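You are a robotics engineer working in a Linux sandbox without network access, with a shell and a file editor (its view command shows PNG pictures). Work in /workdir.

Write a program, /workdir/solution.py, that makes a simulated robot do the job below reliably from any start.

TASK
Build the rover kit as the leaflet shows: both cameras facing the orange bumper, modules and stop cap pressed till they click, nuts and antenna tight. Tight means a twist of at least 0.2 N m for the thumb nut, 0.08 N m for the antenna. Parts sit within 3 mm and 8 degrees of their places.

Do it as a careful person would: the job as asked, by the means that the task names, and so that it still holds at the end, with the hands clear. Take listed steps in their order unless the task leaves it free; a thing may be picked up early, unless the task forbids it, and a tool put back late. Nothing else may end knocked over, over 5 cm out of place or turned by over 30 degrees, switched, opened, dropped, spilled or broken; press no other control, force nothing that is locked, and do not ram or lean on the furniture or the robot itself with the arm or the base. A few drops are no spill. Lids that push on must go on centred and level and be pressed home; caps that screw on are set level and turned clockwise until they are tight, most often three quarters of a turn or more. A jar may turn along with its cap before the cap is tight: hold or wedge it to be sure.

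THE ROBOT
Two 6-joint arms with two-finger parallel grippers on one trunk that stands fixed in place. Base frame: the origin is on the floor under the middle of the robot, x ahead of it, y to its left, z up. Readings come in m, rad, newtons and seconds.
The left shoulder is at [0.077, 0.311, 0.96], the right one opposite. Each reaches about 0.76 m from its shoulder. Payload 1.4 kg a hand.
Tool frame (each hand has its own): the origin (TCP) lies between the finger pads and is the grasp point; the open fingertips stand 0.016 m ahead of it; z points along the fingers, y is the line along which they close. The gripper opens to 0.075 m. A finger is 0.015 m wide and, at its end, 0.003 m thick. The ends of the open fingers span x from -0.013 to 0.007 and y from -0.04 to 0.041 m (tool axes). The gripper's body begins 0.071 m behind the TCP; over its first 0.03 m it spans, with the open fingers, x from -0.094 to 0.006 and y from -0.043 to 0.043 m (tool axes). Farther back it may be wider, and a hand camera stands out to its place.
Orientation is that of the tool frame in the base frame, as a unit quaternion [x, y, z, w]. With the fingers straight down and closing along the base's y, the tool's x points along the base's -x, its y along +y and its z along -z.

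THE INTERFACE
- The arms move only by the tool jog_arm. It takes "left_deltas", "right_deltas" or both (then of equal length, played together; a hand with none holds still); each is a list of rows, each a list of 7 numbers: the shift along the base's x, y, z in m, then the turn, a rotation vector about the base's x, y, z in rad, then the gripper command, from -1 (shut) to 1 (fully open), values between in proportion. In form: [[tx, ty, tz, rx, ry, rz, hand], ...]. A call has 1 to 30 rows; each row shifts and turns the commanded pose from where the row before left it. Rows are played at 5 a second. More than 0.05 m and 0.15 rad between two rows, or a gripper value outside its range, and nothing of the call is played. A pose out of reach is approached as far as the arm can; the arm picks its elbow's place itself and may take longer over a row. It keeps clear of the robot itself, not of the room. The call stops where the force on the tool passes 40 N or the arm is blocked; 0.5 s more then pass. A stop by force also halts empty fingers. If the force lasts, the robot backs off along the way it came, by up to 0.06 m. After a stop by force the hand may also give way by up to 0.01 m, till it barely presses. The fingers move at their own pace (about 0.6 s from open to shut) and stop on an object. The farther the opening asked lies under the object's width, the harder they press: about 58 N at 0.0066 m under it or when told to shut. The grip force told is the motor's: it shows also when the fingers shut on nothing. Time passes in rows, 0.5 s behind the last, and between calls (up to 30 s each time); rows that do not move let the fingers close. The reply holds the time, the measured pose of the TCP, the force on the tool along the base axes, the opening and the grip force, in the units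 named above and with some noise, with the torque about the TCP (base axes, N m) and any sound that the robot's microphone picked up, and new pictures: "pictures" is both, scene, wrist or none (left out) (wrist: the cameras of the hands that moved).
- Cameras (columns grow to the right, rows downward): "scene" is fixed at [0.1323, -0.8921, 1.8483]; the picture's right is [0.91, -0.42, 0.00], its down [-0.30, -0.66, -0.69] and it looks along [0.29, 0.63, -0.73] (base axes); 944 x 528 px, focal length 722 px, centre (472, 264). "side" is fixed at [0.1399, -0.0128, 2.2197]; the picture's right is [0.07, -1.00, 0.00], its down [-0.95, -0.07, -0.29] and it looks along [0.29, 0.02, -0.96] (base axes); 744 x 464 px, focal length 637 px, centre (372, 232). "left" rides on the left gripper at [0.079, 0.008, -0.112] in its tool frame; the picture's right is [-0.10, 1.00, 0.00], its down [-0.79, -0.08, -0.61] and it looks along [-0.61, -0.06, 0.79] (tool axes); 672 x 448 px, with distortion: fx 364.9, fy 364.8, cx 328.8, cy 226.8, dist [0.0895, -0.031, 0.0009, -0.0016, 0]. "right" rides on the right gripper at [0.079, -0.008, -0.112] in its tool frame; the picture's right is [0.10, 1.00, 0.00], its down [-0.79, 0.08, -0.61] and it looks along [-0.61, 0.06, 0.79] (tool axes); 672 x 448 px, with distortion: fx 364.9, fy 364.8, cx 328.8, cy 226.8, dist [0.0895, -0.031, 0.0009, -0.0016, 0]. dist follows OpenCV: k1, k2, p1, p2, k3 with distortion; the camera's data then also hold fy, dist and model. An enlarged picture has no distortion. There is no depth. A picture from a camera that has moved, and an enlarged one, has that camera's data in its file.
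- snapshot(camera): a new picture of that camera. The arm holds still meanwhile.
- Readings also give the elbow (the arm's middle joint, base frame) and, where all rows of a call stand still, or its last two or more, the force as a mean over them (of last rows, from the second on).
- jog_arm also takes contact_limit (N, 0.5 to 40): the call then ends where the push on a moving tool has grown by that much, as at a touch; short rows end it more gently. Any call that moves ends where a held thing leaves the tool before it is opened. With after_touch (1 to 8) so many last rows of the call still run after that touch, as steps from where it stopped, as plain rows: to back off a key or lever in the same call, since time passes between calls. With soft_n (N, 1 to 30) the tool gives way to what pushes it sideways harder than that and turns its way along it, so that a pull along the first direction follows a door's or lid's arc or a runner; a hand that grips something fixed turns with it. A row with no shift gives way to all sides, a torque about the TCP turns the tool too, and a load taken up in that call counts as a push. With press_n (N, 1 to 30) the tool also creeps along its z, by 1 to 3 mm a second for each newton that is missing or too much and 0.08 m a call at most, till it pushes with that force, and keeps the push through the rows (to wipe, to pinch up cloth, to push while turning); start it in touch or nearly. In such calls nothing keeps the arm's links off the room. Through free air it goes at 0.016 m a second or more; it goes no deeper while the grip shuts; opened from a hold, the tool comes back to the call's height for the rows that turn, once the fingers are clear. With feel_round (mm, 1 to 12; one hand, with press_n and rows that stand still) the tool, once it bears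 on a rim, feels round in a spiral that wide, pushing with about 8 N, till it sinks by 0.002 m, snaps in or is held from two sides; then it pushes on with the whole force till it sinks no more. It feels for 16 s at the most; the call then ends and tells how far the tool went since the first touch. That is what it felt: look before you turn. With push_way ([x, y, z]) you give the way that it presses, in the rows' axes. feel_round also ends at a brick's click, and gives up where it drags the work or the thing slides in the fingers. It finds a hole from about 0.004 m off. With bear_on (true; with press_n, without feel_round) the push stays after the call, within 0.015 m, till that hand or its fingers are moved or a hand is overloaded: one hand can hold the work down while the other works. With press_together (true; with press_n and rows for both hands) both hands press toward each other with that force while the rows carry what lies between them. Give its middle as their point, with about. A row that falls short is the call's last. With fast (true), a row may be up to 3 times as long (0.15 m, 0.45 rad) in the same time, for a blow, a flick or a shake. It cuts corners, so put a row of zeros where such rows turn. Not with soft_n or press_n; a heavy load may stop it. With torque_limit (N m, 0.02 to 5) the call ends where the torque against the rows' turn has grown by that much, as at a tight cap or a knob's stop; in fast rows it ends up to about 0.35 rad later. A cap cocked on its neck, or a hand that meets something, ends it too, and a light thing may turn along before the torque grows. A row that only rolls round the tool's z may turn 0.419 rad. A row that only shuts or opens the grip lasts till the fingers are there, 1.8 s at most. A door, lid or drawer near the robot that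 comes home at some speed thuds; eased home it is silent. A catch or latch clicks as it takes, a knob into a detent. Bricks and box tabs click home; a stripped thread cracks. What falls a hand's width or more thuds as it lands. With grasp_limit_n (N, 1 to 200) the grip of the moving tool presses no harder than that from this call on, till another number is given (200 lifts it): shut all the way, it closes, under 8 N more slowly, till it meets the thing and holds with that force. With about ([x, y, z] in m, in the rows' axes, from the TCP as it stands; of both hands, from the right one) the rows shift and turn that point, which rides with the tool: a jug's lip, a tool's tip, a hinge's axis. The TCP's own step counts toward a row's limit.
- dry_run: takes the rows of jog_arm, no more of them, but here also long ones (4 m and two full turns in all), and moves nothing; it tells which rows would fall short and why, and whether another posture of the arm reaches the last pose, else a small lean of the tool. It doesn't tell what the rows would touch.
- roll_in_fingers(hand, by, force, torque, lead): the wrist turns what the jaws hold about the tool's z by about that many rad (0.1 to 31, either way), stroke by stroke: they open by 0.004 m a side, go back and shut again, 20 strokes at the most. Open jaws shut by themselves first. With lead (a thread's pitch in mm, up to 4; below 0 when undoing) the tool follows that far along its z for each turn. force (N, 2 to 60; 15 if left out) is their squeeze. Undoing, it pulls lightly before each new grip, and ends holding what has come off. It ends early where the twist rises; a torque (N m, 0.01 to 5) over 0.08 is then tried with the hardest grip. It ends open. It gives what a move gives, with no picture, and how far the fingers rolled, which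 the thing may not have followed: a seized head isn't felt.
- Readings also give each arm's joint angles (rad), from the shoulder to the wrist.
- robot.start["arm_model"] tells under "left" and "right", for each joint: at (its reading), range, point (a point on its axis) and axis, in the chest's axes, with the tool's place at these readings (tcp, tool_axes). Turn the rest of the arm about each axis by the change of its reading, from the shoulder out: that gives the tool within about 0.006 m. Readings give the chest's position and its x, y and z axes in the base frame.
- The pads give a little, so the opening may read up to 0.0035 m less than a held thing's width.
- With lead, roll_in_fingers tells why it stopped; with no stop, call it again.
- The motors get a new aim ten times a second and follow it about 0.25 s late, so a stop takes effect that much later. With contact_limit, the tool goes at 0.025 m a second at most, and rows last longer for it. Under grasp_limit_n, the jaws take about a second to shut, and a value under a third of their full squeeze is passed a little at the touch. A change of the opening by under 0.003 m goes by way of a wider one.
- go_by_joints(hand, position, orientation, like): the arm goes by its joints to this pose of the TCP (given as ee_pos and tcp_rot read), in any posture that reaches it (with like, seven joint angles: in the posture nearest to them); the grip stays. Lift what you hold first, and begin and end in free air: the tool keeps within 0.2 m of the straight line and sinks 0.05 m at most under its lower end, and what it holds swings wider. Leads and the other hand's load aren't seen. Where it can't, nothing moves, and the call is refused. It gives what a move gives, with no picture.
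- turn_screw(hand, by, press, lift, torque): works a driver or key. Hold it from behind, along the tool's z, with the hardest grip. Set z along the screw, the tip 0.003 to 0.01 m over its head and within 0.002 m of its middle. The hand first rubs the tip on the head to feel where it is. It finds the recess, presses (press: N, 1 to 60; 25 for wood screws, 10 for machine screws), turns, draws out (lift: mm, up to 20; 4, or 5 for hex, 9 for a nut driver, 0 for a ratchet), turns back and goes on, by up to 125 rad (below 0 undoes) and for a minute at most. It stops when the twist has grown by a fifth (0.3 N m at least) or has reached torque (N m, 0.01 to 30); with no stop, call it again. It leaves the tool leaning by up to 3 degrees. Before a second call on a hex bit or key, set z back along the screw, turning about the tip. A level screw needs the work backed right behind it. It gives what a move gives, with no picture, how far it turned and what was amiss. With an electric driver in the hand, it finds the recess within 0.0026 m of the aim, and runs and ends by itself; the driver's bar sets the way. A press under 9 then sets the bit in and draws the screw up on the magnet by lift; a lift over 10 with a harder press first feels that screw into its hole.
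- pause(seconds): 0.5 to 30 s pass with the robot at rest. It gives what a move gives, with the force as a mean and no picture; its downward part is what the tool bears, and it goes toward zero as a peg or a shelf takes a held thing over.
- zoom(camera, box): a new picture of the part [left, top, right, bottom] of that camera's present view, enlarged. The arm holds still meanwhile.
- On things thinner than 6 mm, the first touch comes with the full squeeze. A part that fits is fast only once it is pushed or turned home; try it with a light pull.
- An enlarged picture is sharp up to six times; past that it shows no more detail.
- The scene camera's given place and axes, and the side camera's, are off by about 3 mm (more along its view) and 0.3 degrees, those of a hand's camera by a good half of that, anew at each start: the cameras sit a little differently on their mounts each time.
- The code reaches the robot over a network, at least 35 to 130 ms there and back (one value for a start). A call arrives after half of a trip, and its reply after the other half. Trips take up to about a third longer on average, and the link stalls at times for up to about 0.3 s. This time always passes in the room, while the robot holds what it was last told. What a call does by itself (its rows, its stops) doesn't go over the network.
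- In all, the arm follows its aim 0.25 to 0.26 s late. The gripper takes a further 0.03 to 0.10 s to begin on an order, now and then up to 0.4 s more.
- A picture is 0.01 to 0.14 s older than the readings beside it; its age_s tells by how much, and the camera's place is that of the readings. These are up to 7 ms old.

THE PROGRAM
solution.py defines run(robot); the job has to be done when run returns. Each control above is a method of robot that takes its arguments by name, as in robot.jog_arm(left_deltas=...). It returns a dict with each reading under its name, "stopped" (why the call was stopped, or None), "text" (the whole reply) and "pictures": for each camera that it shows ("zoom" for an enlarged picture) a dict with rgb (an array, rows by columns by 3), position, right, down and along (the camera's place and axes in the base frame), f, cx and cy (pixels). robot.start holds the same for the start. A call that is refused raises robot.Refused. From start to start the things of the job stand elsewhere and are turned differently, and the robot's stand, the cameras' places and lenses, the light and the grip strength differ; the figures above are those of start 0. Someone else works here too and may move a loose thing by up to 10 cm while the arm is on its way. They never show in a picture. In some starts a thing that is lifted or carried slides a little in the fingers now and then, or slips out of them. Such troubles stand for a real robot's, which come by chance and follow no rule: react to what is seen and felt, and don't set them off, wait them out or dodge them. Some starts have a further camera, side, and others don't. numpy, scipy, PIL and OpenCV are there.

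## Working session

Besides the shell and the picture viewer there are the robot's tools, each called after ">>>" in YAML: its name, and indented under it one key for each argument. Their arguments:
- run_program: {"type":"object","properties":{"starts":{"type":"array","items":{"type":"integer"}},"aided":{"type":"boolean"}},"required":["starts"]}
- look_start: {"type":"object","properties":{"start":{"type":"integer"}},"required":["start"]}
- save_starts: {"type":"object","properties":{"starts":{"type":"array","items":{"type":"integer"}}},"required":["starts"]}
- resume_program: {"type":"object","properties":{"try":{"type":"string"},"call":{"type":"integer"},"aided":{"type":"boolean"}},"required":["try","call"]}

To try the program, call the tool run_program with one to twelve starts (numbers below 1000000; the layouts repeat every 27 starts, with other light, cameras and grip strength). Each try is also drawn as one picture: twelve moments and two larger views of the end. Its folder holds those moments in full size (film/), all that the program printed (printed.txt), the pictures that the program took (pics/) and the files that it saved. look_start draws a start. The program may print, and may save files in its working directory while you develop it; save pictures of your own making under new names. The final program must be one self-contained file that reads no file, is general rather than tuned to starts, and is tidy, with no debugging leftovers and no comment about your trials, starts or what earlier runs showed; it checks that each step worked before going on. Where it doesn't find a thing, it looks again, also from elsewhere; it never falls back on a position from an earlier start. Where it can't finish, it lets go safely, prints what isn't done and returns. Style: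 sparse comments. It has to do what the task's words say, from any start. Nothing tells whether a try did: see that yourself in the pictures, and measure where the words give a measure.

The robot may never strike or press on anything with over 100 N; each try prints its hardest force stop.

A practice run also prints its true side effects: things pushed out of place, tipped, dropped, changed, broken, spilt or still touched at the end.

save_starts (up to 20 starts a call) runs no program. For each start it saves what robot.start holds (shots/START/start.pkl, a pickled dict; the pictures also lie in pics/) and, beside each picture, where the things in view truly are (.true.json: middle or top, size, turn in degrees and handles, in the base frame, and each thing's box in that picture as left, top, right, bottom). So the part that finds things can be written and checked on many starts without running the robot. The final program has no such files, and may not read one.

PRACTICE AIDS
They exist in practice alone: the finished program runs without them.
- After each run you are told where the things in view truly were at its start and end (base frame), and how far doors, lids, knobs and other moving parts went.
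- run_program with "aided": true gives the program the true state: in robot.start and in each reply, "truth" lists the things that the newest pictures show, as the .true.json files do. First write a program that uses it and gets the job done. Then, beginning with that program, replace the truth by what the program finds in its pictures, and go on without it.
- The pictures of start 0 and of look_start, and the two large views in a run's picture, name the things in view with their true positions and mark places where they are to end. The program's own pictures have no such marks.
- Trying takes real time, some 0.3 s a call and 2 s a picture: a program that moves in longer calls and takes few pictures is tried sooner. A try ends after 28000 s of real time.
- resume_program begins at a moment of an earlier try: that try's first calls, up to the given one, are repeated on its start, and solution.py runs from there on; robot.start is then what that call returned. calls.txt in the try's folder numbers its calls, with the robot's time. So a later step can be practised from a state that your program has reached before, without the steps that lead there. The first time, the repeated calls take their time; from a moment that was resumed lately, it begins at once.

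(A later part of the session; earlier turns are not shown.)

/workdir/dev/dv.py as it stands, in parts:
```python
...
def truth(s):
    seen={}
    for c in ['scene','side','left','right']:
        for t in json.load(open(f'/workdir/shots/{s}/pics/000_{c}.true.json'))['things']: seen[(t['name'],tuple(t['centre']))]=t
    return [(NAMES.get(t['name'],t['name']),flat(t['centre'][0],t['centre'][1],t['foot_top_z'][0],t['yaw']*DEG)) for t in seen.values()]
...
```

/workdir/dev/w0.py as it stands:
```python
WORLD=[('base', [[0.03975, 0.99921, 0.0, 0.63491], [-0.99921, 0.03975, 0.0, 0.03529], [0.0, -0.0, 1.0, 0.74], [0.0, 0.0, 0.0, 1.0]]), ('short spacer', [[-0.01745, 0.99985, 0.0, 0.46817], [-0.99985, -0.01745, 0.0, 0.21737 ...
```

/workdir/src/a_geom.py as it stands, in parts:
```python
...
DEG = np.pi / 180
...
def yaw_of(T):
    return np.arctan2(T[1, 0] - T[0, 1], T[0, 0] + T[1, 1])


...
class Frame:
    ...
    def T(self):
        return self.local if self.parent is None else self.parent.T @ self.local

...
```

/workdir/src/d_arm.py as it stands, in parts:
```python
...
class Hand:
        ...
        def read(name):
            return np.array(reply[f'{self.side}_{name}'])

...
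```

```bash
cd /workdir; cat src/e_rig.py; cat dev/tail.py dev/e7.py dev/mk.sh dev/mock.py; head -c 1500 dev/w0.py
```

```text
# ---------------------------------------------------------------- looking and moving

class Failed(Exception):
    pass


TABLE = Body('bench', Model().box(700, 0, 630, 2400, 680, 740, None, ''))
SURROUNDINGS = Body('surroundings', Model().box(620, -740, 470, 600, 740, 785, None, '').box(960, 0, 260, 2400, 740, 1050, None, '')
                    .box(620, 800, 470, 480, 740, 800, None, ''))


class Rig:
    def __init__(self, robot):
        self.robot, self.belief, self.parts = robot, Belief(), []
        start = robot.start
        self.hands = [Hand(side, start, self.belief) for side in ('left', 'right')]
        self.left, self.right = self.hands
        self.cameras = {h.side: Camera(h.side, start['pictures'][h.side], h.camera) for h in self.hands}
        for name in ('scene', 'side'):
            if name in start['pictures']:
                frame = Frame(camera_pose(start['pictures'][name]))
                self.belief.loosen(frame, spread(3, 5, 0.3, 0.3))
                self.cameras[name] = Camera(name, start['pictures'][name], frame)
        self.heard = ''

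    def other(self, hand):
        return self.right if hand is self.left else self.left

    def scene(self):
        return self.parts + [b for h in self.hands for b in [h.tool] + h.shape()[1:4]]

    def obstacles(self, hand, ignore=()):
        return [b for b in self.parts + [TABLE, SURROUNDINGS] if b is not hand.held and b not in ignore]

    def picture(self, name, point, size):
        camera = self.cameras[name]
        pic = self.robot.zoom(camera=name, box=camera.box(point, size))['pictures']['zoom']
        for hand in self.hands:
            if hand.side == name:
                hand.moved(inverse(inv(hand.origin) @ camera_pose(pic) @ inv(hand.mount))[0])
        if camera.gain is None:
            camera.gain = View(pic, camera.frame).balance()
        return View(pic, camera.frame, 1.0 if camera.gain is None else camera.gain)

    def look(self, names, point, size, bodies=None):
        views = [self.picture(name, point, size) for name in names]
        return fit(self.belief, views, self.parts if bodies is None else bodies, self.scene())

    def call(self, name, **arguments):
        reply = getattr(self.robot, name)(**arguments)
        for hand in self.hands:
            hand.note(reply)
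        self.reply = reply
        self.heard += ' '.join(str(v) for k, v in reply.items() if 'sound' in k)
        return reply

    def play(self, orders, **options):
        """Sends joint orders ({hand: list}); gives False if the robot stopped on the way."""
        rows = {hand: hand.rows(o) for hand, o in orders.items()}
        n = max(map(len, rows.values()))
        for r in rows.values():
            r += [[0.0] * 6 + r[-1][6:]] * (n - len(r))
        for i in range(0, n, 30):
            if self.call('jog_arm', **{f'{h.side}_deltas': r[i:i + 30] for h, r in rows.items()}, **options)['stopped']:
                for hand in rows:
                    hand.order = hand.q - hand.droop
                return False
        return True

    def follow(self, hand, path, push=None, **options):
        before = hand.q
        done = self.play({hand: hand.orders(path, push)}, **options)
        if done and push is None:
            hand.learn(before)
        return done

    def move(self, hand, goal, step=0.02):
        return self.follow(hand, steps(hand.T, goal, step))

    def settle(self, hand, goal, within=0.6 * MM, tries=4):
        for _ in range(tries):
            d = gap(hand.T, goal)
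            if np.linalg.norm(d[:3] * (1, 1, 0.5)) < within and np.linalg.norm(d[3:]) < 12 * within:
                break
            self.move(hand, goal)

    def grip(self, hand, width, force=None):
        hand.grip = width
        return self.play({hand: [hand.order]}, **({} if force is None else {'grasp_limit_n': force}))

    def room(self, hand, T, width=None, ignore=(), most=0.02):
        shape = hand.shape(T, width)
        return clearance(shape[:1] + shape[2:], self.obstacles(hand, ignore), most)

    def apart(self, hand, T):
        return clearance(hand.shape(T), self.other(hand).shape(), 0.05)

    def route(self, hand, goal, width=None):
        """Waypoints from where the hand stands to a pose, clear of everything; None if there is no way."""
        start = hand.T
        ends = [(T[:3, 3], self.room(hand, T, width)) for T in (start, goal)]
        least = min(0.03, self.apart(hand, start) - 2 * MM)

        def free(T):
            need = min([0.018] + [room + 0.2 * np.linalg.norm(T[:3, 3] - p) for p, room in ends]) - 2 * MM
            return hand.joints(T)[1] > 0.02 and self.room(hand, T, width, most=need) >= need and self.apart(hand, T) >= least

        def via(T, z, back):
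            return shifted(T, max(0, z - T[2, 3]) * UP - back * unit((T[:3, 3] - hand.origin[:3, 3]) * (1, 1, 0)))

        options = [[]]
        for z in (0.82, 0.86, 0.9, 0.94, 0.97, 1.0, 1.04):
            for a in (0, 0.04, 0.09, 0.16):
                options += [[via(start, z, a)], [via(goal, z, a)]]
                options += [[via(start, z, a), via(goal, z, b)] for b in (0, 0.04, 0.09, 0.16)]
        options = [[start] + o + [goal] for o in options]
        options.sort(key=lambda o: sum(np.linalg.norm(B[:3, 3] - A[:3, 3]) + 0.02 for A, B in zip(o, o[1:])))
        known = {}
        for option in options:
            for A, B in zip(option, option[1:]):
                key = A.tobytes() + B.tobytes()
                if key not in known:
                    path = steps(A, B, 0.015)
                    known[key] = all(free(T) for k in range(4) for T in path[::-1][(0, 2, 1, 3)[k]::4])
                if not known[key]:
                    break
            else:
                return option
        return None

    def travel(self, hand, goal, width=None):
        width = hand.width if width is None else width
        route = self.route(hand, goal, max(width, hand.width))
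        if route is None:
            raise Failed('no clear way for the arm')
        if hand.held is None:
            hand.grip = width
        path = []
        for A, B in zip(route, route[1:]):
            n = len(steps(A, B, 0.033, 0.1)) + 1
            s = (np.arange(n) + 1) / n
            path += [between(A, B, k) for k in 0.55 * s + 0.45 * (1 - np.cos(np.pi * s)) / 2]
        if not self.follow(hand, path):
            raise Failed('the arm was stopped')

    def viewpoint(self, hand, point, distance, heading, elevation):
        """The tool pose at which the hand's camera sees a point, just clear of the fingertips."""
        R = aim(heading, np.pi / 2 - elevation - 24 * DEG)
        sight = turn((0, 0, heading)) @ (np.cos(elevation), 0, -np.sin(elevation))
        return pose(point - distance * sight - R @ hand.mount[:3, 3], R)

    def bearing(self, hand, point):
        return np.arctan2(point[1] - hand.origin[1, 3], point[0] - hand.origin[0, 3])



# ======== development helpers
import pickle, time
np.set_printoptions(precision=2,suppress=True,linewidth=170)
def draw(view,edges,gamma=0.7):
    im=(255*(view.rgb/255.)**gamma).astype(np.uint8)
    for e in edges:
        if e.view is not view or not len(e): continue
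        for uv,w in zip(e.place(),e.support()):
            cv2.circle(im,tuple(int(x) for x in uv*16),12,(0,255,255) if w>0.4 else (255,0,255),-1,cv2.LINE_AA,4)
    return im
_fit=fit; _n=[0]
def fit(belief,views,bodies,scene,*a,**k):
    t=time.process_time(); edges=_fit(belief,views,bodies,scene,*a,**k)
    names=[]
    for v in views:
        _n[0]+=1; im=draw(v,edges); names.append(_n[0])
        if v.frame.parent is not None: im=im[::-1,::-1]
        cv2.imwrite('v%03d.jpg'%_n[0],im[...,::-1],[cv2.IMWRITE_JPEG_QUALITY,88])
    print('  fit',names,'%.1fs'%(time.process_time()-t),' '.join('%s %.2f/%d'%(b.name[:7],*support(edges,b)) for b in bodies if support(edges,b)[1]>12))
    return edges
def mm(d): return ' '.join('%.1f'%x for x in np.r_[d[:3]/MM,d[3:]/DEG])
def known_world(rig,W,side=1.0):
    M=kit_models()
    for n,T in W:
        b=Body(n,M[n],np.array(T)); rig.parts.append(b); rig.belief.loosen(b,spread(side,0.05,0.02,0 if n in ROUND else 0.7))
        if 'deck' in n:
            b=Body('bars',M['bars'],shifted(np.array(T),-0.016*UP)); rig.parts.append(b)
def part(rig,n,i=0): return [b for b in rig.parts if b.name==n][i]
def state(rig,h,tag=''):
    r=rig.reply; s=h.side
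    print(tag,'t',r['time'],'tool',mm(np.r_[h.T[:3,3],0,0,0])[:-12],'F',r.get(s+'_mean force',r[s+'_contact_force']),'M',r[s+'_moment'],'w',r[s+'_grip_width'],r[s+'_finger_force'],'lead',((h.order+h.droop-h.q)*1000).round(0),r['stopped'],[l for l in r['text'].split('\n') if not l.startswith(('left','right','chest','time'))])
def run(robot):
    rig=Rig(robot); known_world(rig,WORLD); L,R=rig.left,rig.right
    base=part(rig,'base'); c=base.T[:3,3]+0.05*UP
    for h in rig.hands:
        for p,d,el,sw in ((np.array([0.56,0.28*h.sign,0.75]),0.3,50,0),(c,0.34,25,40)):
            rig.travel(h,rig.viewpoint(h,p,d,rig.bearing(h,p)-h.sign*sw*DEG,el*DEG)); rig.look([h.side],p,1.0)
            print(h.side,h.flange.offsets*1000,mm(untwist(inv(h.origin)@h.root.T)),mm(untwist(inv(h.mount)@h.camera.local)),'doubt',mm(rig.belief.doubt(h.tool,base)))
    for name,seat,entry,tilt in (('driver',flat(0,0.030,0.048),0.008,50),('battery',flat(0,-0.035,0.048),0.0105,40)):
        b=part(rig,name); pt,w,hs=GRIPS[name][0]
        G=lambda: grip_pose(b.T,pt,yaw_of(b.T)+np.pi/2,tilt*DEG)
        print(name,'room',L.joints(G())[1],rig.room(L,G(),opening(w),[b]))
        rig.travel(L,shifted(G(),0.03*UP),opening(w)); rig.look(['left'],b.T[:3,3]+0.02*UP,0.11)
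        rig.settle(L,shifted(G(),0.025*UP)); print('err',mm(gap(L.T,shifted(G(),0.025*UP))))
        rig.move(L,G(),0.008); print('err',mm(gap(L.T,G())))
        rig.settle(L,G(),1*MM); print('err',mm(gap(L.T,G())))
        rig.look(['left'],b.T[:3,3]+0.02*UP,0.09)
        print('err',mm(gap(L.T,G())))
        rig.grip(L,0); state(rig,L,'shut')
        rig.belief.attach(b,L.tool); L.held=b
        rig.belief.loosen(b,np.array([1.5*MM,0.5*MM,0.3*MM,1*DEG,1*DEG,1*DEG]))
        was=b.local.copy()
        rig.move(L,shifted(L.T,0.03*UP),0.01); state(rig,L,'lifted')
        rig.look(['left'],b.T[:3,3]+0.01*UP,0.09); print('slip',mm(untwist(inv(was)@b.local)),'in tool',mm(untwist(b.local)),'doubt',mm(rig.belief.doubt(b,L.tool)))
        goal=lambda z: shifted(base.T@seat,z*UP)@inv(b.local)
        print('room',L.joints(goal(0))[1],rig.room(L,goal(entry+0.005)))
        rig.travel(L,goal(entry+0.02))
        rig.look(['left','right'],b.T[:3,3],0.12); print('slip',mm(untwist(inv(was)@b.local)),'doubt',mm(rig.belief.doubt(b,base)))
        for i in range(2):
            rig.settle(L,goal(entry+0.004),0.4*MM); print('err',mm(gap(L.T,goal(entry+0.004))))
            rig.look(['left','right'],b.T[:3,3],0.09); print('err',mm(gap(L.T,goal(entry+0.004))),'slip',mm(untwist(inv(was)@b.local)),'doubt',mm(rig.belief.doubt(b,base)))
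        rig.settle(L,goal(entry+0.004),0.4*MM)
        rig.follow(L,steps(L.T,goal(0),0.003),np.zeros(6)); state(rig,L,'down'); print('err',mm(gap(L.T,goal(0))))
        for F in (2,4,7,10,14,18,22):
            here=L.T
            ok=rig.follow(L,[goal(0)]*4,np.array([0,0,-F,0,0,0])); state(rig,L,'press %d'%F); print('err',mm(gap(L.T,goal(0))))
            if F in(4,): rig.look(['left','right'],b.T[:3,3],0.09); print('err',mm(gap(L.T,goal(0))))
            if not ok or 'click' in rig.reply['text'] or gap(L.T,goal(0))[2]>0.012: break
        rig.follow(L,[L.T]*3,np.zeros(6)); state(rig,L,'eased')
        rig.belief.loosen(b,spread(1,1,1,1)); rig.belief.loosen(L.tool,spread(1,0.5,0.2,0.2))
        rig.look(['left','right'],b.T[:3,3],0.09); print('sits',mm(untwist(inv(base.T)@b.T)))
        rig.grip(L,opening(w)); state(rig,L,'open'); rig.belief.attach(b,base); L.held=None
        rig.move(L,shifted(L.T,0.04*UP),0.01)
        rig.belief.loosen(b,spread(1,1,1,1))
        rig.look(['left','right'],b.T[:3,3],0.12); print('sits',mm(untwist(b.local)))
#!/bin/bash
cd /workdir; cat src/[a-y]_*.py dev/tail.py "${@/#/dev/}" > solution.py; python3 -m py_compile solution.py; date
import sys,pickle,os,time
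import numpy as np
src=open('/workdir/solution.py').read()
os.makedirs('/tmp/mock',exist_ok=True); os.chdir('/tmp/mock')
exec(compile(src,'/workdir/solution.py','exec'))
class Mock:
    class Refused(Exception): pass
    def __init__(s,n):
        s.start=pickle.load(open(f'/workdir/shots/{n}/start.pkl','rb')); s.t=0; s.calls=0; s.pics=0
        s.T={h:pose(s.start[h+'_ee_pos'],Rotation.from_quat(s.start[h+'_tcp_rot']).as_matrix()) for h in('left','right')}
        s.mount={h:inv(s.T[h])@camera_pose(s.start['pictures'][h]) for h in s.T}; s.w={h:0.075 for h in s.T}
    def reply(s):
        r=dict(stopped=None,time=round(s.t,1),text='',pictures={}); s.calls+=1
        for h,T in s.T.items():
            g=1 if h=='left' else -1
            q,m=inverse(shifted(T,-np.array([0.06,0.3*g,0.96])))
            if m<0: print('OUT OF REACH',h,q,m)
            q=q*(-g,1,1,1,g,-g)+(0,0,np.pi/2,0,np.pi/2,0)
            r.update({h+'_ee_pos':list(T[:3,3]),h+'_tcp_rot':list(Rotation.from_matrix(T[:3,:3]).as_quat()),h+'_joint angles':list(np.insert(q,2,0)),h+'_grip_width':s.w[h],h+'_contact_force':[0,0,0],h+'_moment':[0,0,0],h+'_finger_force':0})
        return r
    def jog_arm(s,**k):
        for h in s.T:
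            rows=k.get(h+'_deltas',[]); assert len(rows)<=30
            for r in rows:
                assert np.linalg.norm(r[:3])<=0.05 and np.linalg.norm(r[3:6])<=0.15
                s.T[h]=pose(s.T[h][:3,3]+r[:3],turn(r[3:6])@s.T[h][:3,:3]); s.w[h]=(r[6]+1)/2*0.075
        s.t+=0.5+0.2*max(len(k.get(h+'_deltas',[])) for h in s.T)
        return s.reply()
    def pause(s,seconds): s.t+=seconds; return s.reply()
    def zoom(s,camera,box):
        p=dict(s.start['pictures'][camera]); s.pics+=1
        H,W=p['rgb'].shape[:2]; assert 0<=box[0]<box[2]<=W and 0<=box[1]<box[3]<=H,box
        if camera in s.T:
            C=s.T[camera]@s.mount[camera]; p.update(position=C[:3,3],right=C[:3,0],down=C[:3,1],along=C[:3,2])
        k=W/(box[2]-box[0]); p.update(f=p['f']*k,cx=(p['cx']-box[0])*k,cy=(p['cy']-box[1])*k,rgb=p['rgb']*0+128); p.pop('dist',0)
        return dict(pictures={'zoom':p},stopped=None)
if __name__=='__main__':
    m=Mock(int(sys.argv[1])); t=time.time(); run(m); print('sim',m.t,'calls',m.calls,'pics',m.pics,'cpu',time.time()-t)
WORLD=[('base', [[0.03975, 0.99921, 0.0, 0.63491], [-0.99921, 0.03975, 0.0, 0.03529], [0.0, -0.0, 1.0, 0.74], [0.0, 0.0, 0.0, 1.0]]), ('short spacer', [[-0.01745, 0.99985, 0.0, 0.46817], [-0.99985, -0.01745, 0.0, 0.21737], [0.0, -0.0, 1.0, 0.748], [0.0, 0.0, 0.0, 1.0]]), ('long spacer', [[-0.01745, 0.99985, -0.0, 0.46576], [-0.99985, -0.01745, -0.0, 0.08288], [-0.0, 0.0, 1.0, 0.748], [0.0, 0.0, 0.0, 1.0]]), ('short spacer', [[-0.01745, 0.99985, 0.0, 0.46728], [-0.99985, -0.01745, -0.0, 0.17279], [-0.0, -0.0, 1.0, 0.748], [0.0, 0.0, 0.0, 1.0]]), ('long spacer', [[-0.01745, 0.99985, -0.0, 0.46486], [-0.99985, -0.01745, -0.0, 0.03792], [-0.0, 0.0, 1.0, 0.748], [0.0, 0.0, 0.0, 1.0]]), ('short spacer', [[-0.01745, 0.99985, 0.0, 0.46635], [-0.99985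, -0.01745, -0.0, 0.12784], [-0.0, -0.0, 1.0, 0.748], [0.0, 0.0, 0.0, 1.0]]), ('long spacer', [[-0.01745, 0.99985, -0.0, 0.46395], [-0.99985, -0.01745, -0.0, -0.00706], [-0.0, 0.0, 1.0, 0.748], [0.0, 0.0, 0.0, 1.0]]), ('plywood deck', [[0.04384, 0.99904, -0.0, 0.69376], [-0.99904, 0.04384, -0.0, 0.26792], [-0.0, 0.0, 1.0, 0.756], [0.0, 0.0, 0.0, 1.0]]), ('top deck', [[0.02323, 0.99973, 0.0, 0.67696], [-0.99973, 0.02323, 0.0, -0.20412], [0.0, -0.0, 1.0, 0.756], [0.0, 0.0, 0.0, 1.0]]), ('battery', [[-0.07305, 0.99733, 0.0, 0.4822], [-0.99733, -0.07305, 0.0, 0.30495], [0.0, -0.0, 1.0, 0.74], [0.0, 0.0, 0.0, 1.0]]), ('computer', [[0.20824, 0.97808, -0.0, 0.61077], [-0.97808, 0.20824, 0.0, 0.43411], [0.0, 0.0, 1.0, 0.74], [0.0, 0.0, 0.0, 1.0]]
```

View /workdir/start0/pics/000_scene.png

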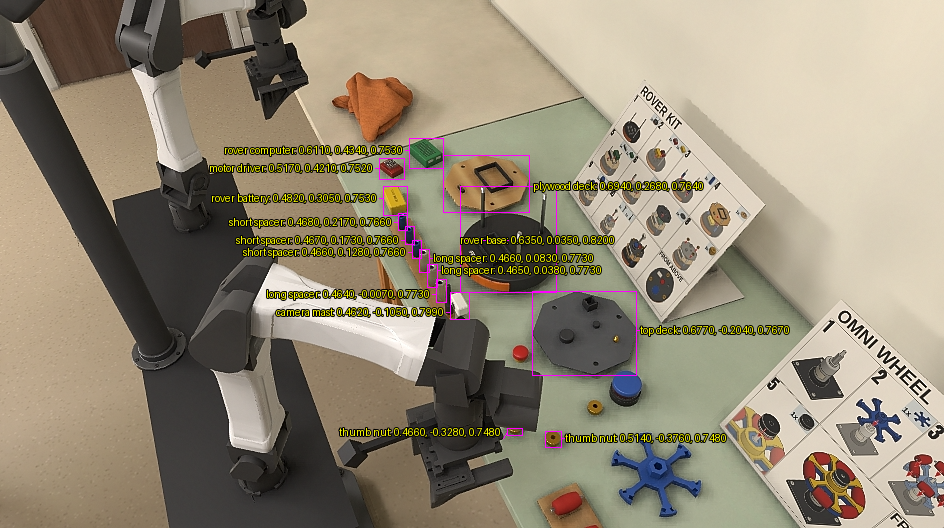

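View /workdir/start0/pics/000_side.png

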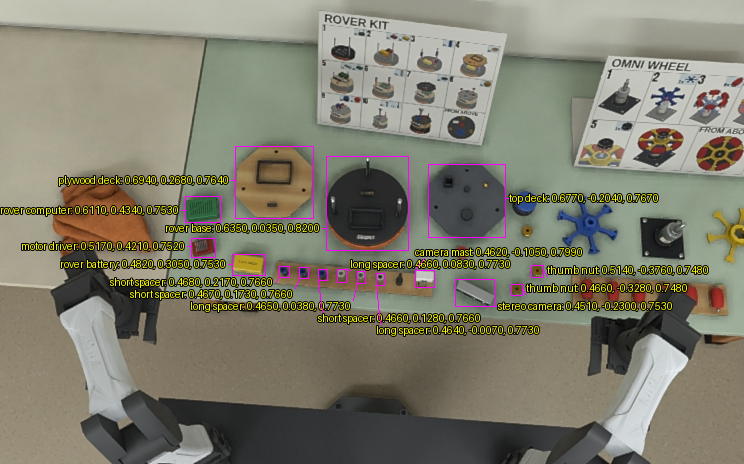

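```bash
cd /workdir; cat runs/010_start0/printed.txt | cut -c1-330; ls runs/010_start0 runs/010_start0/film; ls pics; cat dev/mont.py dev/dv.py
```

```text
  fit [1] 0.8s base 0.63/291 short s 0.84/45 long sp 0.67/30 short s 0.84/46 short s 0.85/47 plywood 0.78/227 top dec 0.72/25 battery 0.82/61 compute 0.83/78 driver 0.87/58 rack 0.60/65
left [  2.45  -0.87  -0.54   6.15 -22.7  -28.79] -0.1 1.9 0.1 -0.1 -0.1 0.0 0.3 0.1 -0.1 -0.0 -0.0 -0.0 doubt 1.7 1.6 1.5 0.2 0.2 0.3
  fit [2] 0.7s base 0.68/471 long sp 0.76/49 long sp 0.73/34 short s 0.80/17 long sp 0.73/29 plywood 0.72/29 top dec 0.77/103 mast 0.65/55 stereo  0.63/35 nut 0.69/15 nut 0.70/13 lidar 0.63/28 stop ca 0.86/24 antenna 0.81/39 rack 0.73/130
left [  7.21  -0.54   0.23   3.93 -21.55 -25.07] 1.2 1.3 0.0 -0.1 -0.1 0.1 -1.3 -0.2 -1.7 0.1 -0.1 -0.1 doubt 1.0 0.9 1.3 0.2 0.1 0.2
  fit [3] 1.0s base 0.71/309 top dec 0.70/166 mast 0.63/46 stereo  0.78/40 nut 0.82/23 nut 0.79/36 lidar 0.85/52 stop ca 0.83/43 nut 0.79/16 rack 0.75/65
right [-4.03  0.22 -4.48 20.6   9.26 85.17] 4.2 -2.0 0.5 0.0 0.0 -0.0 -0.3 0.7 0.2 0.0 0.0 0.0 doubt 1.5 1.6 1.5 0.2 0.2 0.2
  fit [4] 0.9s base 0.71/467 short s 0.87/16 long sp 0.78/28 short s 0.82/19 long sp 0.75/33 short s 0.82/18 long sp 0.76/46 plywood 0.76/102 battery 0.79/22 compute 0.87/25 mast 0.71/68 antenna 0.85/53 rack 0.31/60
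right [-4.56  1.67 -3.44 19.34  7.   85.6 ] 4.8 -2.7 0.3 -0.0 -0.1 -0.0 0.8 0.7 -0.5 0.1 0.1 0.1 doubt 1.0 0.8 1.3 0.2 0.1 0.2
driver room 0.8493291303067174 0.002679116386195557
  fit [5] 0.6s plywood 0.79/107 compute 0.77/82 driver 0.85/71
err -0.1 -0.3 -0.4 -0.2 0.2 0.0
err -0.3 0.3 0.1 0.3 -0.2 -0.1
err -0.3 0.3 0.1 0.3 -0.2 -0.1
  fit [6] 0.4s plywood 0.76/31 compute 0.78/51 driver 0.84/63
err -1.0 -0.3 0.0 0.3 -0.2 -0.2
shut t 27.8 tool 515.5 420.3 760.3 F [0.37, 0.08, 0.86] M [-0.01, 0.02, -0.01] w 0.0492 57.2 lead [-0.  5. -3. 11. -5. -0.] None []
lifted t 29.1 tool 515.5 420.4 789.8 F [2.8, 0.4, -4.3] M [0.02, -0.09, -0.07] w 0.0492 58.0 lead [ 1. -8. -1.  0. -4.  3.] None []
  fit [7] 0.4s plywood 0.80/45 compute 0.86/54 driver 0.83/58
slip -0.4 0.3 0.5 0.6 -0.2 -0.0 in tool 14.1 0.6 14.2 97.7 -97.5 -45.5 doubt 0.8 0.8 0.9 0.4 0.3 0.9
room 0.42033081912652004 0.0050999990657450405
  fit [8, 9] 0.9s base 0.74/853 plywood 0.79/185 compute 0.86/21 driver 0.80/98
slip -0.8 0.1 0.8 0.4 -0.2 0.0 doubt 0.2 0.2 0.1 0.3 0.2 0.4
err -1.6 1.0 -4.4 0.1 0.4 0.0
  fit [10, 11] 0.7s base 0.66/536 plywood 0.78/91 driver 0.84/100
err -2.9 -0.7 -3.9 0.1 0.1 -0.1 slip -0.8 0.1 0.8 0.4 -0.2 -0.0 doubt 0.1 0.2 0.1 0.2 0.2 0.3
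err 1.1 0.4 2.6 -0.0 -0.3 0.2
  fit [12, 13] 0.7s base 0.64/525 plywood 0.82/36 driver 0.84/100
err 0.7 -0.3 3.8 -0.0 -0.4 0.1 slip -0.8 0.0 0.8 0.4 -0.2 0.0 doubt 0.1 0.2 0.1 0.2 0.1 0.2
down t 53.2 tool 662.9 36.0 809.3 F [-0.3, -1.4, 1.5] M [-0.02, 0.07, -0.03] w 0.0492 57.7 lead [  0.  17. -10.   5.   3.  -2.] None []
err 0.3 -0.5 -1.7 0.1 0.2 -0.1
press 2 t 54.6 tool 662.2 35.9 808.2 F [4.83, -2.12, 3.05] M [0.05, 0.26, -0.02] w 0.0492 58.2 lead [  1.  37. -17.  46.  -8.   2.] None ['heard: snap']
err 1.0 -0.5 -0.6 0.2 0.1 -0.1
press 4 t 56.0 tool 661.8 35.7 807.3 F [1.1, -1.13, 5.2] M [0.14, 0.39, 0.31] w 0.0492 58.1 lead [  0.  51.  -3.  72. -15.   4.] None []
err 1.4 -0.2 0.3 0.1 -0.0 -0.0
  fit [14, 15] 0.8s base 0.70/485 driver 0.54/75
err 0.2 -0.1 0.0 0.2 -0.1 0.0
press 7 t 58.4 tool 661.9 35.8 806.3 F [0.3, -0.26, 7.93] M [0.15, 0.39, 0.33] w 0.0492 58.8 lead [ -2.  71.  20. 110. -23.   3.] None []
err 1.2 -0.2 1.4 0.1 -0.2 0.0
press 10 t 60.2 tool 663.7 36.4 810.0 F [3.0, -2.0, 10.61] M [0.1, 0.2, 0.14] w 0.0492 58.0 lead [0. 0. 0. 0. 0. 0.] stopped in row 4 (left hand): the arm was blocked; the commanded pose is now the measured one ['stops so far: 1', 'stopped in row 4 (left hand): the arm was blocked; the commanded pose is now the measured one']
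err -0.6 -0.8 -2.3 0.1 0.6 -0.5
eased t 61.4 tool 663.6 36.4 809.5 F [0.61, -0.23, 0.72] M [0.11, 0.13, 0.07] w 0.0492 58.0 lead [ 0. -1. -0. -0.  0. -0.] None ['stops so far: 1']
  fit [16, 17] 0.9s base 0.70/519 driver 0.74/87
sits -0.4 30.7 49.3 0.1 -0.2 0.5
open t 63.4 tool 661.6 35.8 805.5 F [2.85, -1.57, -0.25] M [0.06, -0.06, 0.05] w 0.0637 0.0 lead [ -1.  -0. -10.   6.   5.  -0.] None ['stops so far: 1']
  fit [18, 19] 0.5s base 0.69/774 plywood 0.78/137 driver 0.45/74
sits 0.0 30.2 47.0 -0.3 0.2 0.6
battery room 0.7699772956472666 0.012615835398472885
Traceback (most recent call last):
  File "solution.py", line 1144, in run
    rig.travel(L,shifted(G(),0.03*UP),opening(w)); rig.look(['left'],b.T[:3,3]+0.02*UP,0.11)
    ~~~~~~~~~~^^^^^^^^^^^^^^^^^^^^^^^^^^^^^^^^^^^
  File "solution.py", line 1047, in travel
    raise Failed('no clear way for the arm')
<run_path>.Failed: no clear way for the arm
runs/010_start0:
calls.txt
film
film.png
pics
printed.txt
solution.py
v001.jpg
v002.jpg
v003.jpg
v004.jpg
v005.jpg
v006.jpg
v007.jpg
v008.jpg
v009.jpg
v010.jpg
v011.jpg
v012.jpg
v013.jpg
v014.jpg
v015.jpg
v016.jpg
v017.jpg
v018.jpg
v019.jpg

runs/010_start0/film:
00_0s.png
01_7s.png
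02_16s.png
03_22s.png
04_28s.png
05_40s.png
06_40s.png
07_46s.png
08_51s.png
09_58s.png
10_63s.png
11_65s.png
import sys,cv2,numpy as np
out,cols,w=sys.argv[1],int(sys.argv[2]),int(sys.argv[3])
ims=[cv2.imread(f) for f in sys.argv[4:]]
ims=[cv2.resize(i,(w,int(i.shape[0]*w/i.shape[1])),interpolation=cv2.INTER_AREA) for i in ims]
h=max(i.shape[0] for i in ims)
ims=[np.pad(i,((0,h-i.shape[0]),(0,0),(0,0))) for i in ims]
while len(ims)%cols: ims.append(ims[0]*0)
cv2.imwrite(out,np.vstack([np.hstack(ims[i:i+cols]) for i in range(0,len(ims),cols)]))
import glob, pickle, json, sys, time
_src=''.join(open(f).read() for f in sorted(glob.glob('/workdir/src/[a-y]_*.py')))
exec(compile(_src,'src','exec'))
np.set_printoptions(precision=4,suppress=True,linewidth=170)
def draw(view,edges=None,bodies=None,scene=None,k=1,gamma=1.0):
    im=cv2.resize((255*(view.rgb/255.)**gamma).astype(np.uint8),None,fx=k,fy=k,interpolation=cv2.INTER_CUBIC)
    if bodies is not None: edges=[Edges(view,b,scene or bodies) for b in bodies]
    for e in edges:
        if e.view is not view or not len(e): continue
        s=e.support() if hasattr(e,'found') else np.ones(len(e))
        for uv,w in zip(e.place(),s):
            cv2.circle(im,tuple(int(x) for x in ((uv+0.5)*k-0.5)*16),14,(0,255,255) if w>0.4 else (255,0,255),-1,cv2.LINE_AA,4)
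    return im
def sheet(ims,cols,fn='/tmp/m.png'):
    h=max(i.shape[0] for i in ims);w=max(i.shape[1] for i in ims)
    ims=[np.pad(i,((0,h-i.shape[0]),(0,w-i.shape[1]),(0,0))) for i in ims]
    while len(ims)%cols: ims.append(ims[0]*0)
    cv2.imwrite(fn,np.vstack([np.hstack(ims[i:i+cols]) for i in range(0,len(ims),cols)])[...,::-1])
NAMES={'rover base':'base','rover battery':'battery','rover computer':'computer','camera mast':'mast','motor driver':'driver','thumb nut':'nut'}
def truth(s):
    seen={}
    for c in ['scene','side','left','right']:
        for t in json.load(open(f'/workdir/shots/{s}/pics/000_{c}.true.json'))['things']: seen[(t['name'],tuple(t['centre']))]=t
    return [(NAMES.get(t['name'],t['name']),flat(t['centre'][0],t['centre'][1],t['foot_top_z'][0],t['yaw']*DEG)) for t in seen.values()]
def tcp(r,h): return pose(r[h+'_ee_pos'],Rotation.from_quat(r[h+'_tcp_rot']).as_matrix())
```

```bash
cd /workdir/runs/010_start0; python3 ../../dev/mont.py /tmp/m.png 3 560 v008.jpg v009.jpg v012.jpg v013.jpg v014.jpg v015.jpg v016.jpg v018.jpg v019.jpg
```

```text
(no output)
```

View /tmp/m.png

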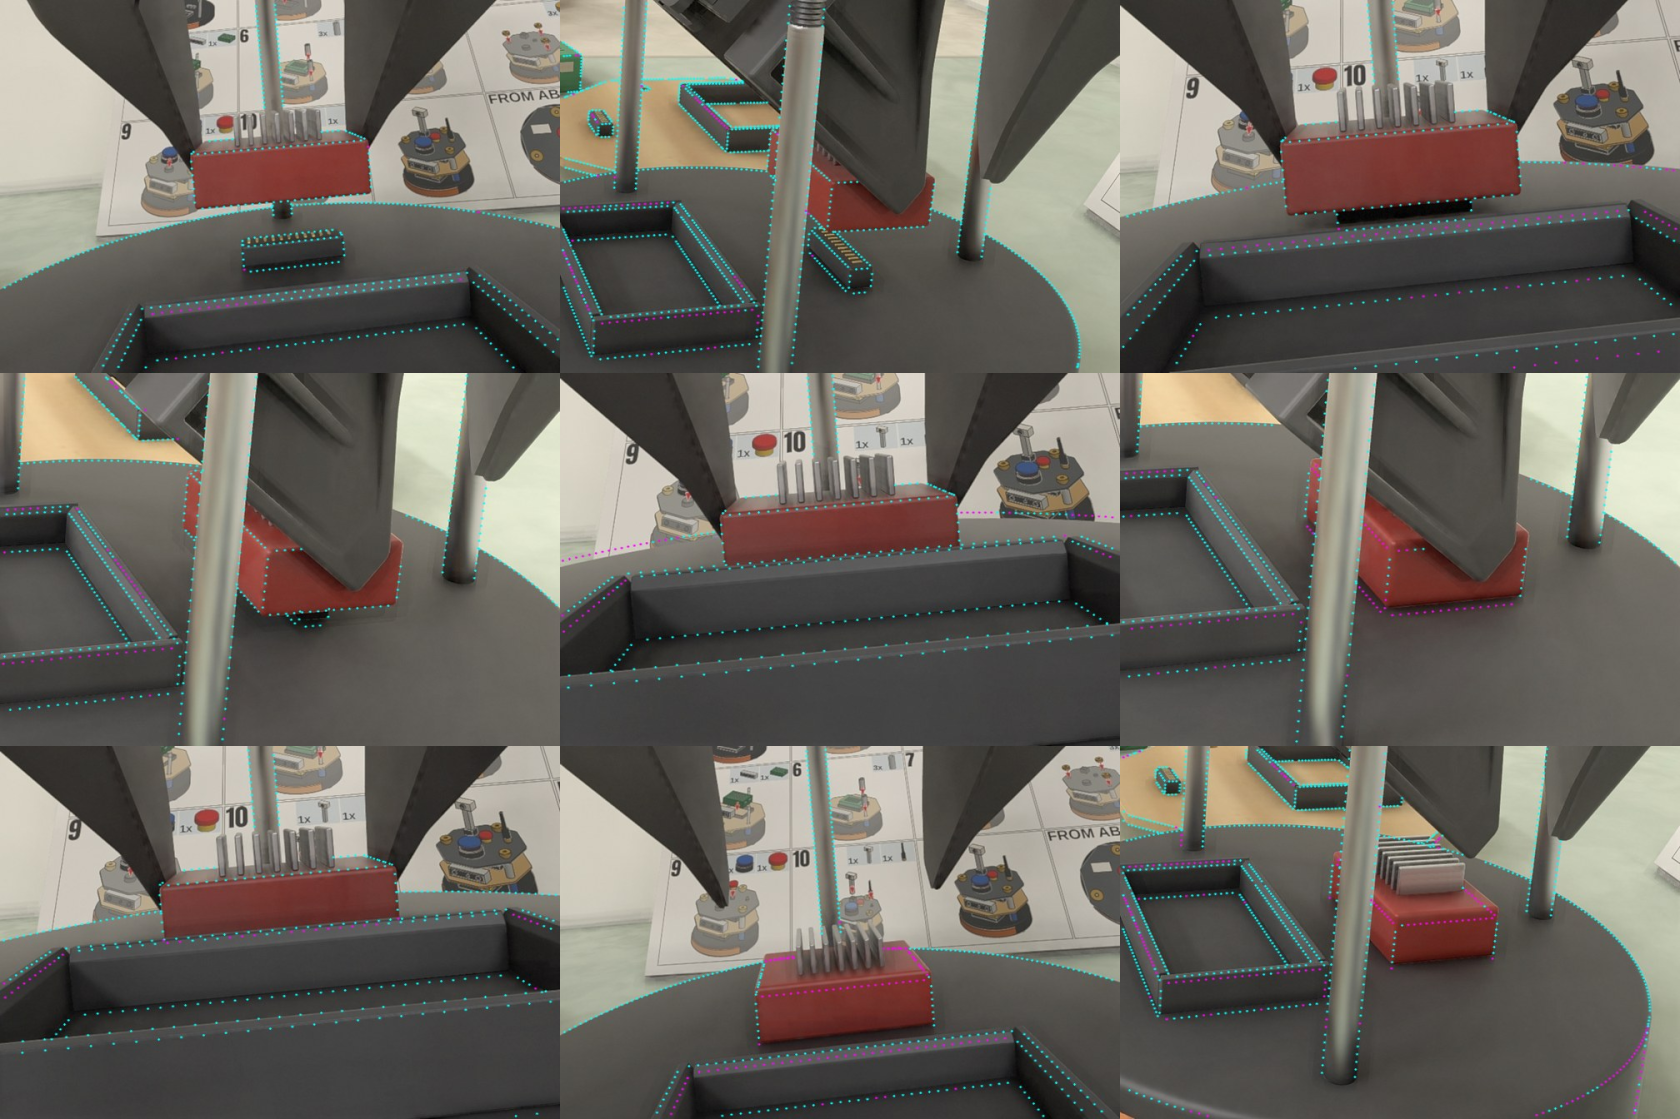

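View /workdir/runs/010_start0/film/10_63s.png

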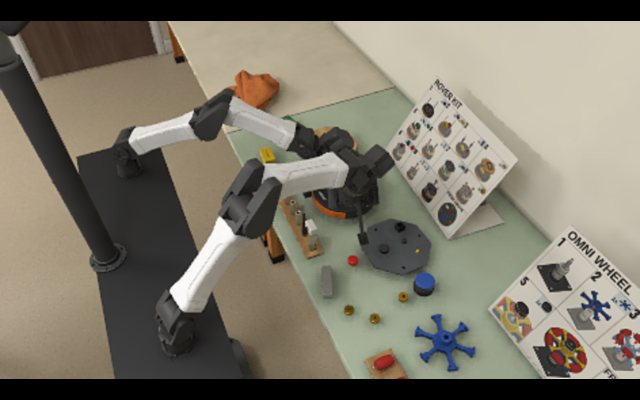

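```bash
cd /workdir; head -c 1500 runs/010_start0/calls.txt; echo; tail -n 5 runs/010_start0/calls.txt | cut -c1-300; ls runs/00[4-9]* | head -60 | tr '\n' ' '; cat dev/e5.py; python3 - <<'E'
import numpy as np
for s in (0,3,7):
    exec(open(f'/workdir/dev/w{s}.py').read())
    print(s,[(n,np.round(np.array(T)[:2,3],3).tolist(),round(np.degrees(np.arctan2(T[1][0],T[0][0])))) for n,T in WORLD if 'spacer' not in n])
E
```

```text
1 3.0 s jog_arm
2 3.1 s zoom
3 7.2 s jog_arm
4 7.3 s zoom
5 10.9 s jog_arm
6 11.0 s zoom
7 15.8 s jog_arm
8 15.9 s zoom
9 21.5 s jog_arm
10 21.6 s zoom
11 22.9 s jog_arm
12 23.7 s jog_arm
13 24.5 s jog_arm
14 25.9 s jog_arm
15 25.9 s zoom
16 27.8 s jog_arm
17 29.1 s jog_arm
18 29.2 s zoom
19 39.8 s jog_arm
20 39.9 s zoom
21 40.0 s zoom
22 41.6 s jog_arm
23 42.4 s jog_arm
24 43.2 s jog_arm
25 43.9 s jog_arm
26 44.0 s zoom
27 44.1 s zoom
28 45.6 s jog_arm
29 46.3 s jog_arm
30 47.1 s jog_arm
31 47.8 s jog_arm
32 47.9 s zoom
33 48.0 s zoom
34 49.5 s jog_arm
35 50.4 s jog_arm
36 51.1 s jog_arm
37 51.9 s jog_arm
38 53.2 s jog_arm
39 54.6 s jog_arm
40 56.0 s jog_arm
41 56.1 s zoom
42 56.1 s zoom
43 58.4 s jog_arm
44 60.2 s jog_arm
45 61.4 s jog_arm
46 61.5 s zoom
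47 61.5 s zoom
48 63.4 s jog_arm
49 65.0 s jog_arm
50 65.1 s zoom
51 65.1 s zoom

47 61.5 s zoom
48 63.4 s jog_arm
49 65.0 s jog_arm
50 65.1 s zoom
51 65.1 s zoom
runs/004_start0: calls.txt film film.png l_b.png l_c.png l_c_z.png log.pkl pics printed.txt r_d.png r_e.png r_e_z.png r_f.png r_g.png r_g_z.png r_g_z2.png scene_hand.png scene_plywood_deck.png scene_rover_base.png scene_top_deck.png side_hand.png side_plywood_deck.png side_rover_base.png side_top_deck.png solution.py  runs/005_start0: calls.txt film film.png l_a.png l_b.png l_c.png l_d.png log.pkl pics printed.txt s_c.png s_d.png solution.py  runs/006_start0: calls.txt film film.png log.pkl pics printed.txt solution.py  runs/006_start3: calls.txt film film.png log.pkl pics printed.txt solution.py  def run(robot):
    b=B(robot)
    P=np.array([0.60,0.15,1.15])
    d=P-robot.start['pictures']['side']['position']; d/=np.linalg.norm(d)
    x=d; y=np.array([0,1,0.]); y-=d*(y@d); y/=np.linalg.norm(y)
    R=np.stack([x,y,np.cross(x,y)],1)
    b.move('left',P,R,hold=2)
    c=P-0.09*R[:,2]
    b.zoom('side',c,3.5,'top_open')
    for g in (1,0,-1):
        b.move('left',g=g,hold=4); b.move('right',g=g,hold=4); b.snap('left','lg%d'%g); b.snap('right','rg%d'%g)
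    b.zoom('side',c,3.5,'top_closed')
    b.move('left',R=R@rv([0,0,np.pi/2]),hold=2)
    b.zoom('side',c,3.5,'side_closed')
    b.move('left',R=R,hold=2)
    b.move('left',R=R@rv([0,0,-np.pi/2]),hold=2)
    b.zoom('side',c,3.5,'side_closed2')
    b.log.append(('start','',{},robot.start))
    b.save()
0 [('base', [0.635, 0.035], -88), ('plywood deck', [0.694, 0.268], -87), ('top deck', [0.677, -0.204], -89), ('battery', [0.482, 0.305], -94), ('computer', [0.611, 0.434], -78), ('mast', [0.462, -0.105], -91), ('driver', [0.517, 0.421], -72), ('stereo camera', [0.451, -0.23], -113), ('nut', [0.466, -0.328], 163), ('nut', [0.514, -0.376], -170), ('lidar', [0.678, -0.346], -90), ('stop cap', [0.544, -0.197], -90), ('nut', [0.61, -0.353], -90), ('antenna', [0.463, -0.052], -91), ('rack', [0.465, 0.055], -91)]
3 [('base', [0.625, 0.051], -93), ('plywood deck', [0.653, 0.268], -89), ('top deck', [0.665, -0.175], -87), ('battery', [0.457, 0.317], -104), ('computer', [0.63, 0.423], -75), ('mast', [0.475, -0.091], -89), ('driver', [0.489, 0.416], -75), ('stereo camera', [0.442, -0.197], -85), ('nut', [0.45, -0.287], 143), ('nut', [0.538, -0.323], -168), ('lidar', [0.741, -0.345], -90), ('stop cap', [0.49, -0.2], -90), ('nut', [0.49, -0.343], -90), ('antenna', [0.473, -0.038], -89), ('rack', [0.471, 0.07], -89)]
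7 [('base', [0.628, 0.05], -88), ('plywood deck', [0.668, 0.268], -94), ('top deck', [0.669, -0.18], -100), ('battery', [0.5, 0.301], -73), ('computer', [0.662, 0.432], -111), ('mast', [0.465, -0.114], -89), ('driver', [0.555, 0.434], -63), ('stereo camera', [0.473, -0.207], -105), ('nut', [0.432, -0.307], 179), ('nut', [0.665, -0.329], 160), ('lidar', [0.75, -0.331], -90), ('stop cap', [0.53, -0.2], -90), ('nut', [0.507, -0.319], -90), ('antenna', [0.464, -0.061], -89), ('rack', [0.462, 0.046], -89)]
```

```bash
cd /workdir; cat > /tmp/t.py <<'E'
exec(open('/workdir/dev/dv.py').read())
for s in range(17):
    t=truth(s); d={}
    for n,T in t: d.setdefault(n,[]).append(T)
    f=lambda n:'%.3f %.3f %4.0f'%(*d[n][0][:2,3],yaw_of(d[n][0])/DEG) if n in d else '-'
    sp=np.array([T[:2,3] for n,T in t if 'spacer' in n])
    print(s,'base',f('base'),'| rack x %.3f y0 %.3f'%(np.polyval(np.polyfit(sp[:,1],sp[:,0],1),0.04),sp[:,1].max()),'| ply',f('plywood deck'),'| top',f('top deck'),'| cpu',f('computer'),'| st',f('stereo camera'),'| mast',f('mast'))
E
python3 /tmp/t.py; cat dev/base0.py | head -60; ls runs/006_start0/pics | head -70 | tr '\n' ' '
```

```text
0 base 0.635 0.035  -88 | rack x 0.465 y0 0.217 | ply 0.694 0.268  -87 | top 0.677 -0.204  -89 | cpu 0.611 0.434  -78 | st 0.451 -0.230 -113 | mast 0.462 -0.105  -91
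1 base 0.623 0.044  -94 | rack x 0.468 y0 0.202 | ply 0.668 0.268  -90 | top 0.665 -0.200  -87 | cpu 0.654 0.417  -97 | st 0.442 -0.217  -96 | mast 0.463 -0.121  -92
2 base 0.663 0.039  -79 | rack x 0.470 y0 0.189 | ply 0.690 0.270  -89 | top 0.668 -0.188  -90 | cpu 0.677 0.437  -85 | st 0.470 -0.253  -85 | mast 0.489 -0.132  -83
3 base 0.625 0.051  -93 | rack x 0.471 y0 0.232 | ply 0.653 0.268  -89 | top 0.665 -0.175  -87 | cpu 0.630 0.423  -74 | st 0.442 -0.197  -85 | mast 0.475 -0.091  -89
4 base 0.638 0.040  -91 | rack x 0.469 y0 0.202 | ply 0.633 0.265  -90 | top 0.674 -0.203  -85 | cpu 0.706 0.431 -103 | st 0.442 -0.261  -79 | mast 0.476 -0.121  -88
5 base 0.652 0.033  -84 | rack x 0.471 y0 0.219 | ply 0.666 0.253  -87 | top 0.669 -0.191  -95 | cpu 0.736 0.420 -112 | st 0.443 -0.212 -101 | mast 0.484 -0.103  -85
6 base 0.644 0.036  -87 | rack x 0.464 y0 0.180 | ply 0.668 0.268  -90 | top 0.677 -0.186  -87 | cpu 0.690 0.423 -117 | st 0.447 -0.234  -90 | mast 0.472 -0.142  -88
7 base 0.628 0.050  -88 | rack x 0.462 y0 0.208 | ply 0.668 0.268  -94 | top 0.669 -0.180 -100 | cpu 0.662 0.432 -111 | st 0.473 -0.207 -105 | mast 0.465 -0.114  -89
8 base 0.637 0.044  -96 | rack x 0.482 y0 0.236 | ply 0.700 0.274  -90 | top 0.687 -0.208  -90 | cpu 0.626 0.429  -98 | st 0.472 -0.177  -76 | mast 0.483 -0.087  -89
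9 base 0.666 0.035  -82 | rack x 0.491 y0 0.228 | ply 0.673 0.265  -97 | top 0.681 -0.201  -93 | cpu 0.690 0.438  -85 | st 0.474 -0.239  -82 | mast 0.488 -0.095  -91
10 base 0.683 0.042  -97 | rack x 0.475 y0 0.201 | ply 0.680 0.272  -97 | top 0.692 -0.188  -99 | cpu 0.661 0.433  -86 | st 0.465 -0.253  -62 | mast 0.492 -0.121  -84
11 base 0.636 0.031  -93 | rack x 0.465 y0 0.180 | ply 0.664 0.258  -84 | top 0.681 -0.194  -87 | cpu 0.638 0.431  -93 | st 0.535 -0.152  -87 | mast 0.478 -0.142  -86
12 base 0.690 0.049  -88 | rack x 0.457 y0 0.203 | ply 0.668 0.268  -90 | top 0.675 -0.187  -91 | cpu 0.617 0.436 -100 | st 0.438 -0.250  -96 | mast 0.470 -0.119  -85
13 base 0.623 0.040  -86 | rack x 0.474 y0 0.197 | ply 0.711 0.280  -89 | top 0.658 -0.197  -90 | cpu 0.698 0.433 -104 | st 0.471 -0.226  -95 | mast 0.477 -0.126  -89
14 base 0.679 0.043  -88 | rack x 0.494 y0 0.236 | ply 0.680 0.276  -95 | top 0.682 -0.194  -88 | cpu 0.621 0.432  -88 | st 0.452 -0.250  -64 | mast 0.502 -0.087  -86
15 base 0.623 0.053  -91 | rack x 0.461 y0 0.232 | ply 0.665 0.271  -84 | top 0.663 -0.191  -84 | cpu 0.649 0.429  -87 | st 0.474 -0.200  -82 | mast 0.470 -0.090  -86
16 base 0.617 0.028  -89 | rack x 0.468 y0 0.191 | ply 0.645 0.260  -78 | top 0.671 -0.202  -88 | cpu 0.629 0.430  -82 | st 0.433 -0.254  -91 | mast 0.462 -0.132  -92
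import numpy as np, pickle, cv2
from scipy.spatial.transform import Rotation as Rot
np.set_printoptions(precision=4,suppress=True,linewidth=160)
def rv(v): return Rot.from_rotvec(v).as_matrix()
def ori(az,tilt,roll=0):
    R0=np.array([[-1,0,0],[0,1,0],[0,0,-1.]])
    return rv([0,0,np.radians(az)])@rv([0,-np.radians(tilt),0])@R0@rv([0,0,np.radians(roll)])
def proj(p,X):
    d=np.asarray(X,float)-p['position']
    z=d@p['along']
    return np.stack([p['f']*(d@p['right'])/z+p['cx'],p['f']*(d@p['down'])/z+p['cy']],-1)
class B:
    def __init__(s,robot):
        s.r=robot; s.last=robot.start; s.log=[]
        s.cmd={h:s.pose(h) for h in('left','right')}
        s.g={h:s.last[h+'_grip_width']/0.075*2-1 for h in('left','right')}
        s.g={h:min(1,max(-1,v)) for h,v in s.g.items()}
        s.pics=dict(robot.start['pictures'])
    def pose(s,h): return np.array(s.last[h+'_ee_pos']),Rot.from_quat(s.last[h+'_tcp_rot']).as_matrix()
    def call(s,name,tag='',**k):
        r=getattr(s.r,name)(**k)
        if 'left_ee_pos' in r or 'right_ee_pos' in r: s.last={**s.last,**r}
        s.log.append((name,tag,k,r))
        return r
    def save(s): pickle.dump(s.log,open('log.pkl','wb'))
    def move(s,h,p=None,R=None,g=None,step=0.03,rot=0.12,hold=0,tag='',**k):
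        p0,R0=s.cmd[h]
        p=p0 if p is None else np.array(p,float); R=R0 if R is None else R
        if g is not None: s.g[h]=g
        w=Rot.from_matrix(R@R0.T).as_rotvec()
        n=int(max(1,np.ceil(np.linalg.norm(p-p0)/step),np.ceil(np.linalg.norm(w)/rot)))
        rows=[list(map(float,np.r_[(p-p0)/n,w/n,s.g[h]]))]*n+[[0,0,0,0,0,0,s.g[h]]]*hold
        for i in range(0,len(rows),30):
            r=s.call('jog_arm',tag,**{h+'_deltas':rows[i:i+30]},**k)
            if r['stopped']: break
        s.cmd[h]=(p,R)
        a,A=s.pose(h)
        print(tag,'t',r['time'],'err',(a-p)*1000,np.degrees(Rot.from_matrix(A@R.T).as_rotvec()).round(1),'F',r[h+'_contact_force'],'w',r[h+'_grip_width'],r['stopped'])
        return r
    def snap(s,c,name=None):
        r=s.call('snapshot',name,camera=c); p=r['pictures'][c]; s.pics[c]=p
        if name: cv2.imwrite(name+'.png',p['rgb'][...,::-1])
        return p
    def zoom(s,c,X,k=6,name=None,uv=None):
        p=s.pics[c]; H,W=p['rgb'].shape[:2]
        u,v=proj(p,X) if uv is None else uv
        w,h=W/k/2,H/k/2
        u=min(max(u,w),W-w);v=min(max(v,h),H-h)
        r=s.call('zoom',name,camera=c,box=[int(u-w),int(v-h),int(u+w),int(v+h)]); z=r['pictures']['zoom']
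        if name: cv2.imwrite(name+'.png',z['rgb'][...,::-1])
        return z
000_left.json 000_left.png 000_right.json 000_right.png 000_scene.json 000_scene.png 000_side.json 000_side.png 055_left.json 055_left.png 057_left.json 057_left.png 059_left.json 059_left.png 062_left.json 062_left.png 064_left.json 064_left.png 066_left.json 066_left.png 069_left.json 069_left.png 071_left.json 071_left.png 073_left.json 073_left.png 075_left.json 075_left.png 078_left.json 078_left.png 080_left.json 080_left.png 082_left.json 082_left.png 085_left.json 085_left.png 087_left.json 087_left.png 092_right.json 092_right.png 094_right.json 094_right.png 097_right.json 097_right.png 099_right.json 099_right.png 102_right.json 102_right.png 104_right.json 104_right.png 106_right.json 106_right.png 109_right.json 109_right.png 111_right.json 111_right.png 113_right.json 113_right.png 116_right.json 116_right.png 118_right.json 118_right.png 120_right.json 120_right.png 123_right.json 123_right.png 125_right.json 125_right.png 127_zoom.json 127_zoom.png 
```

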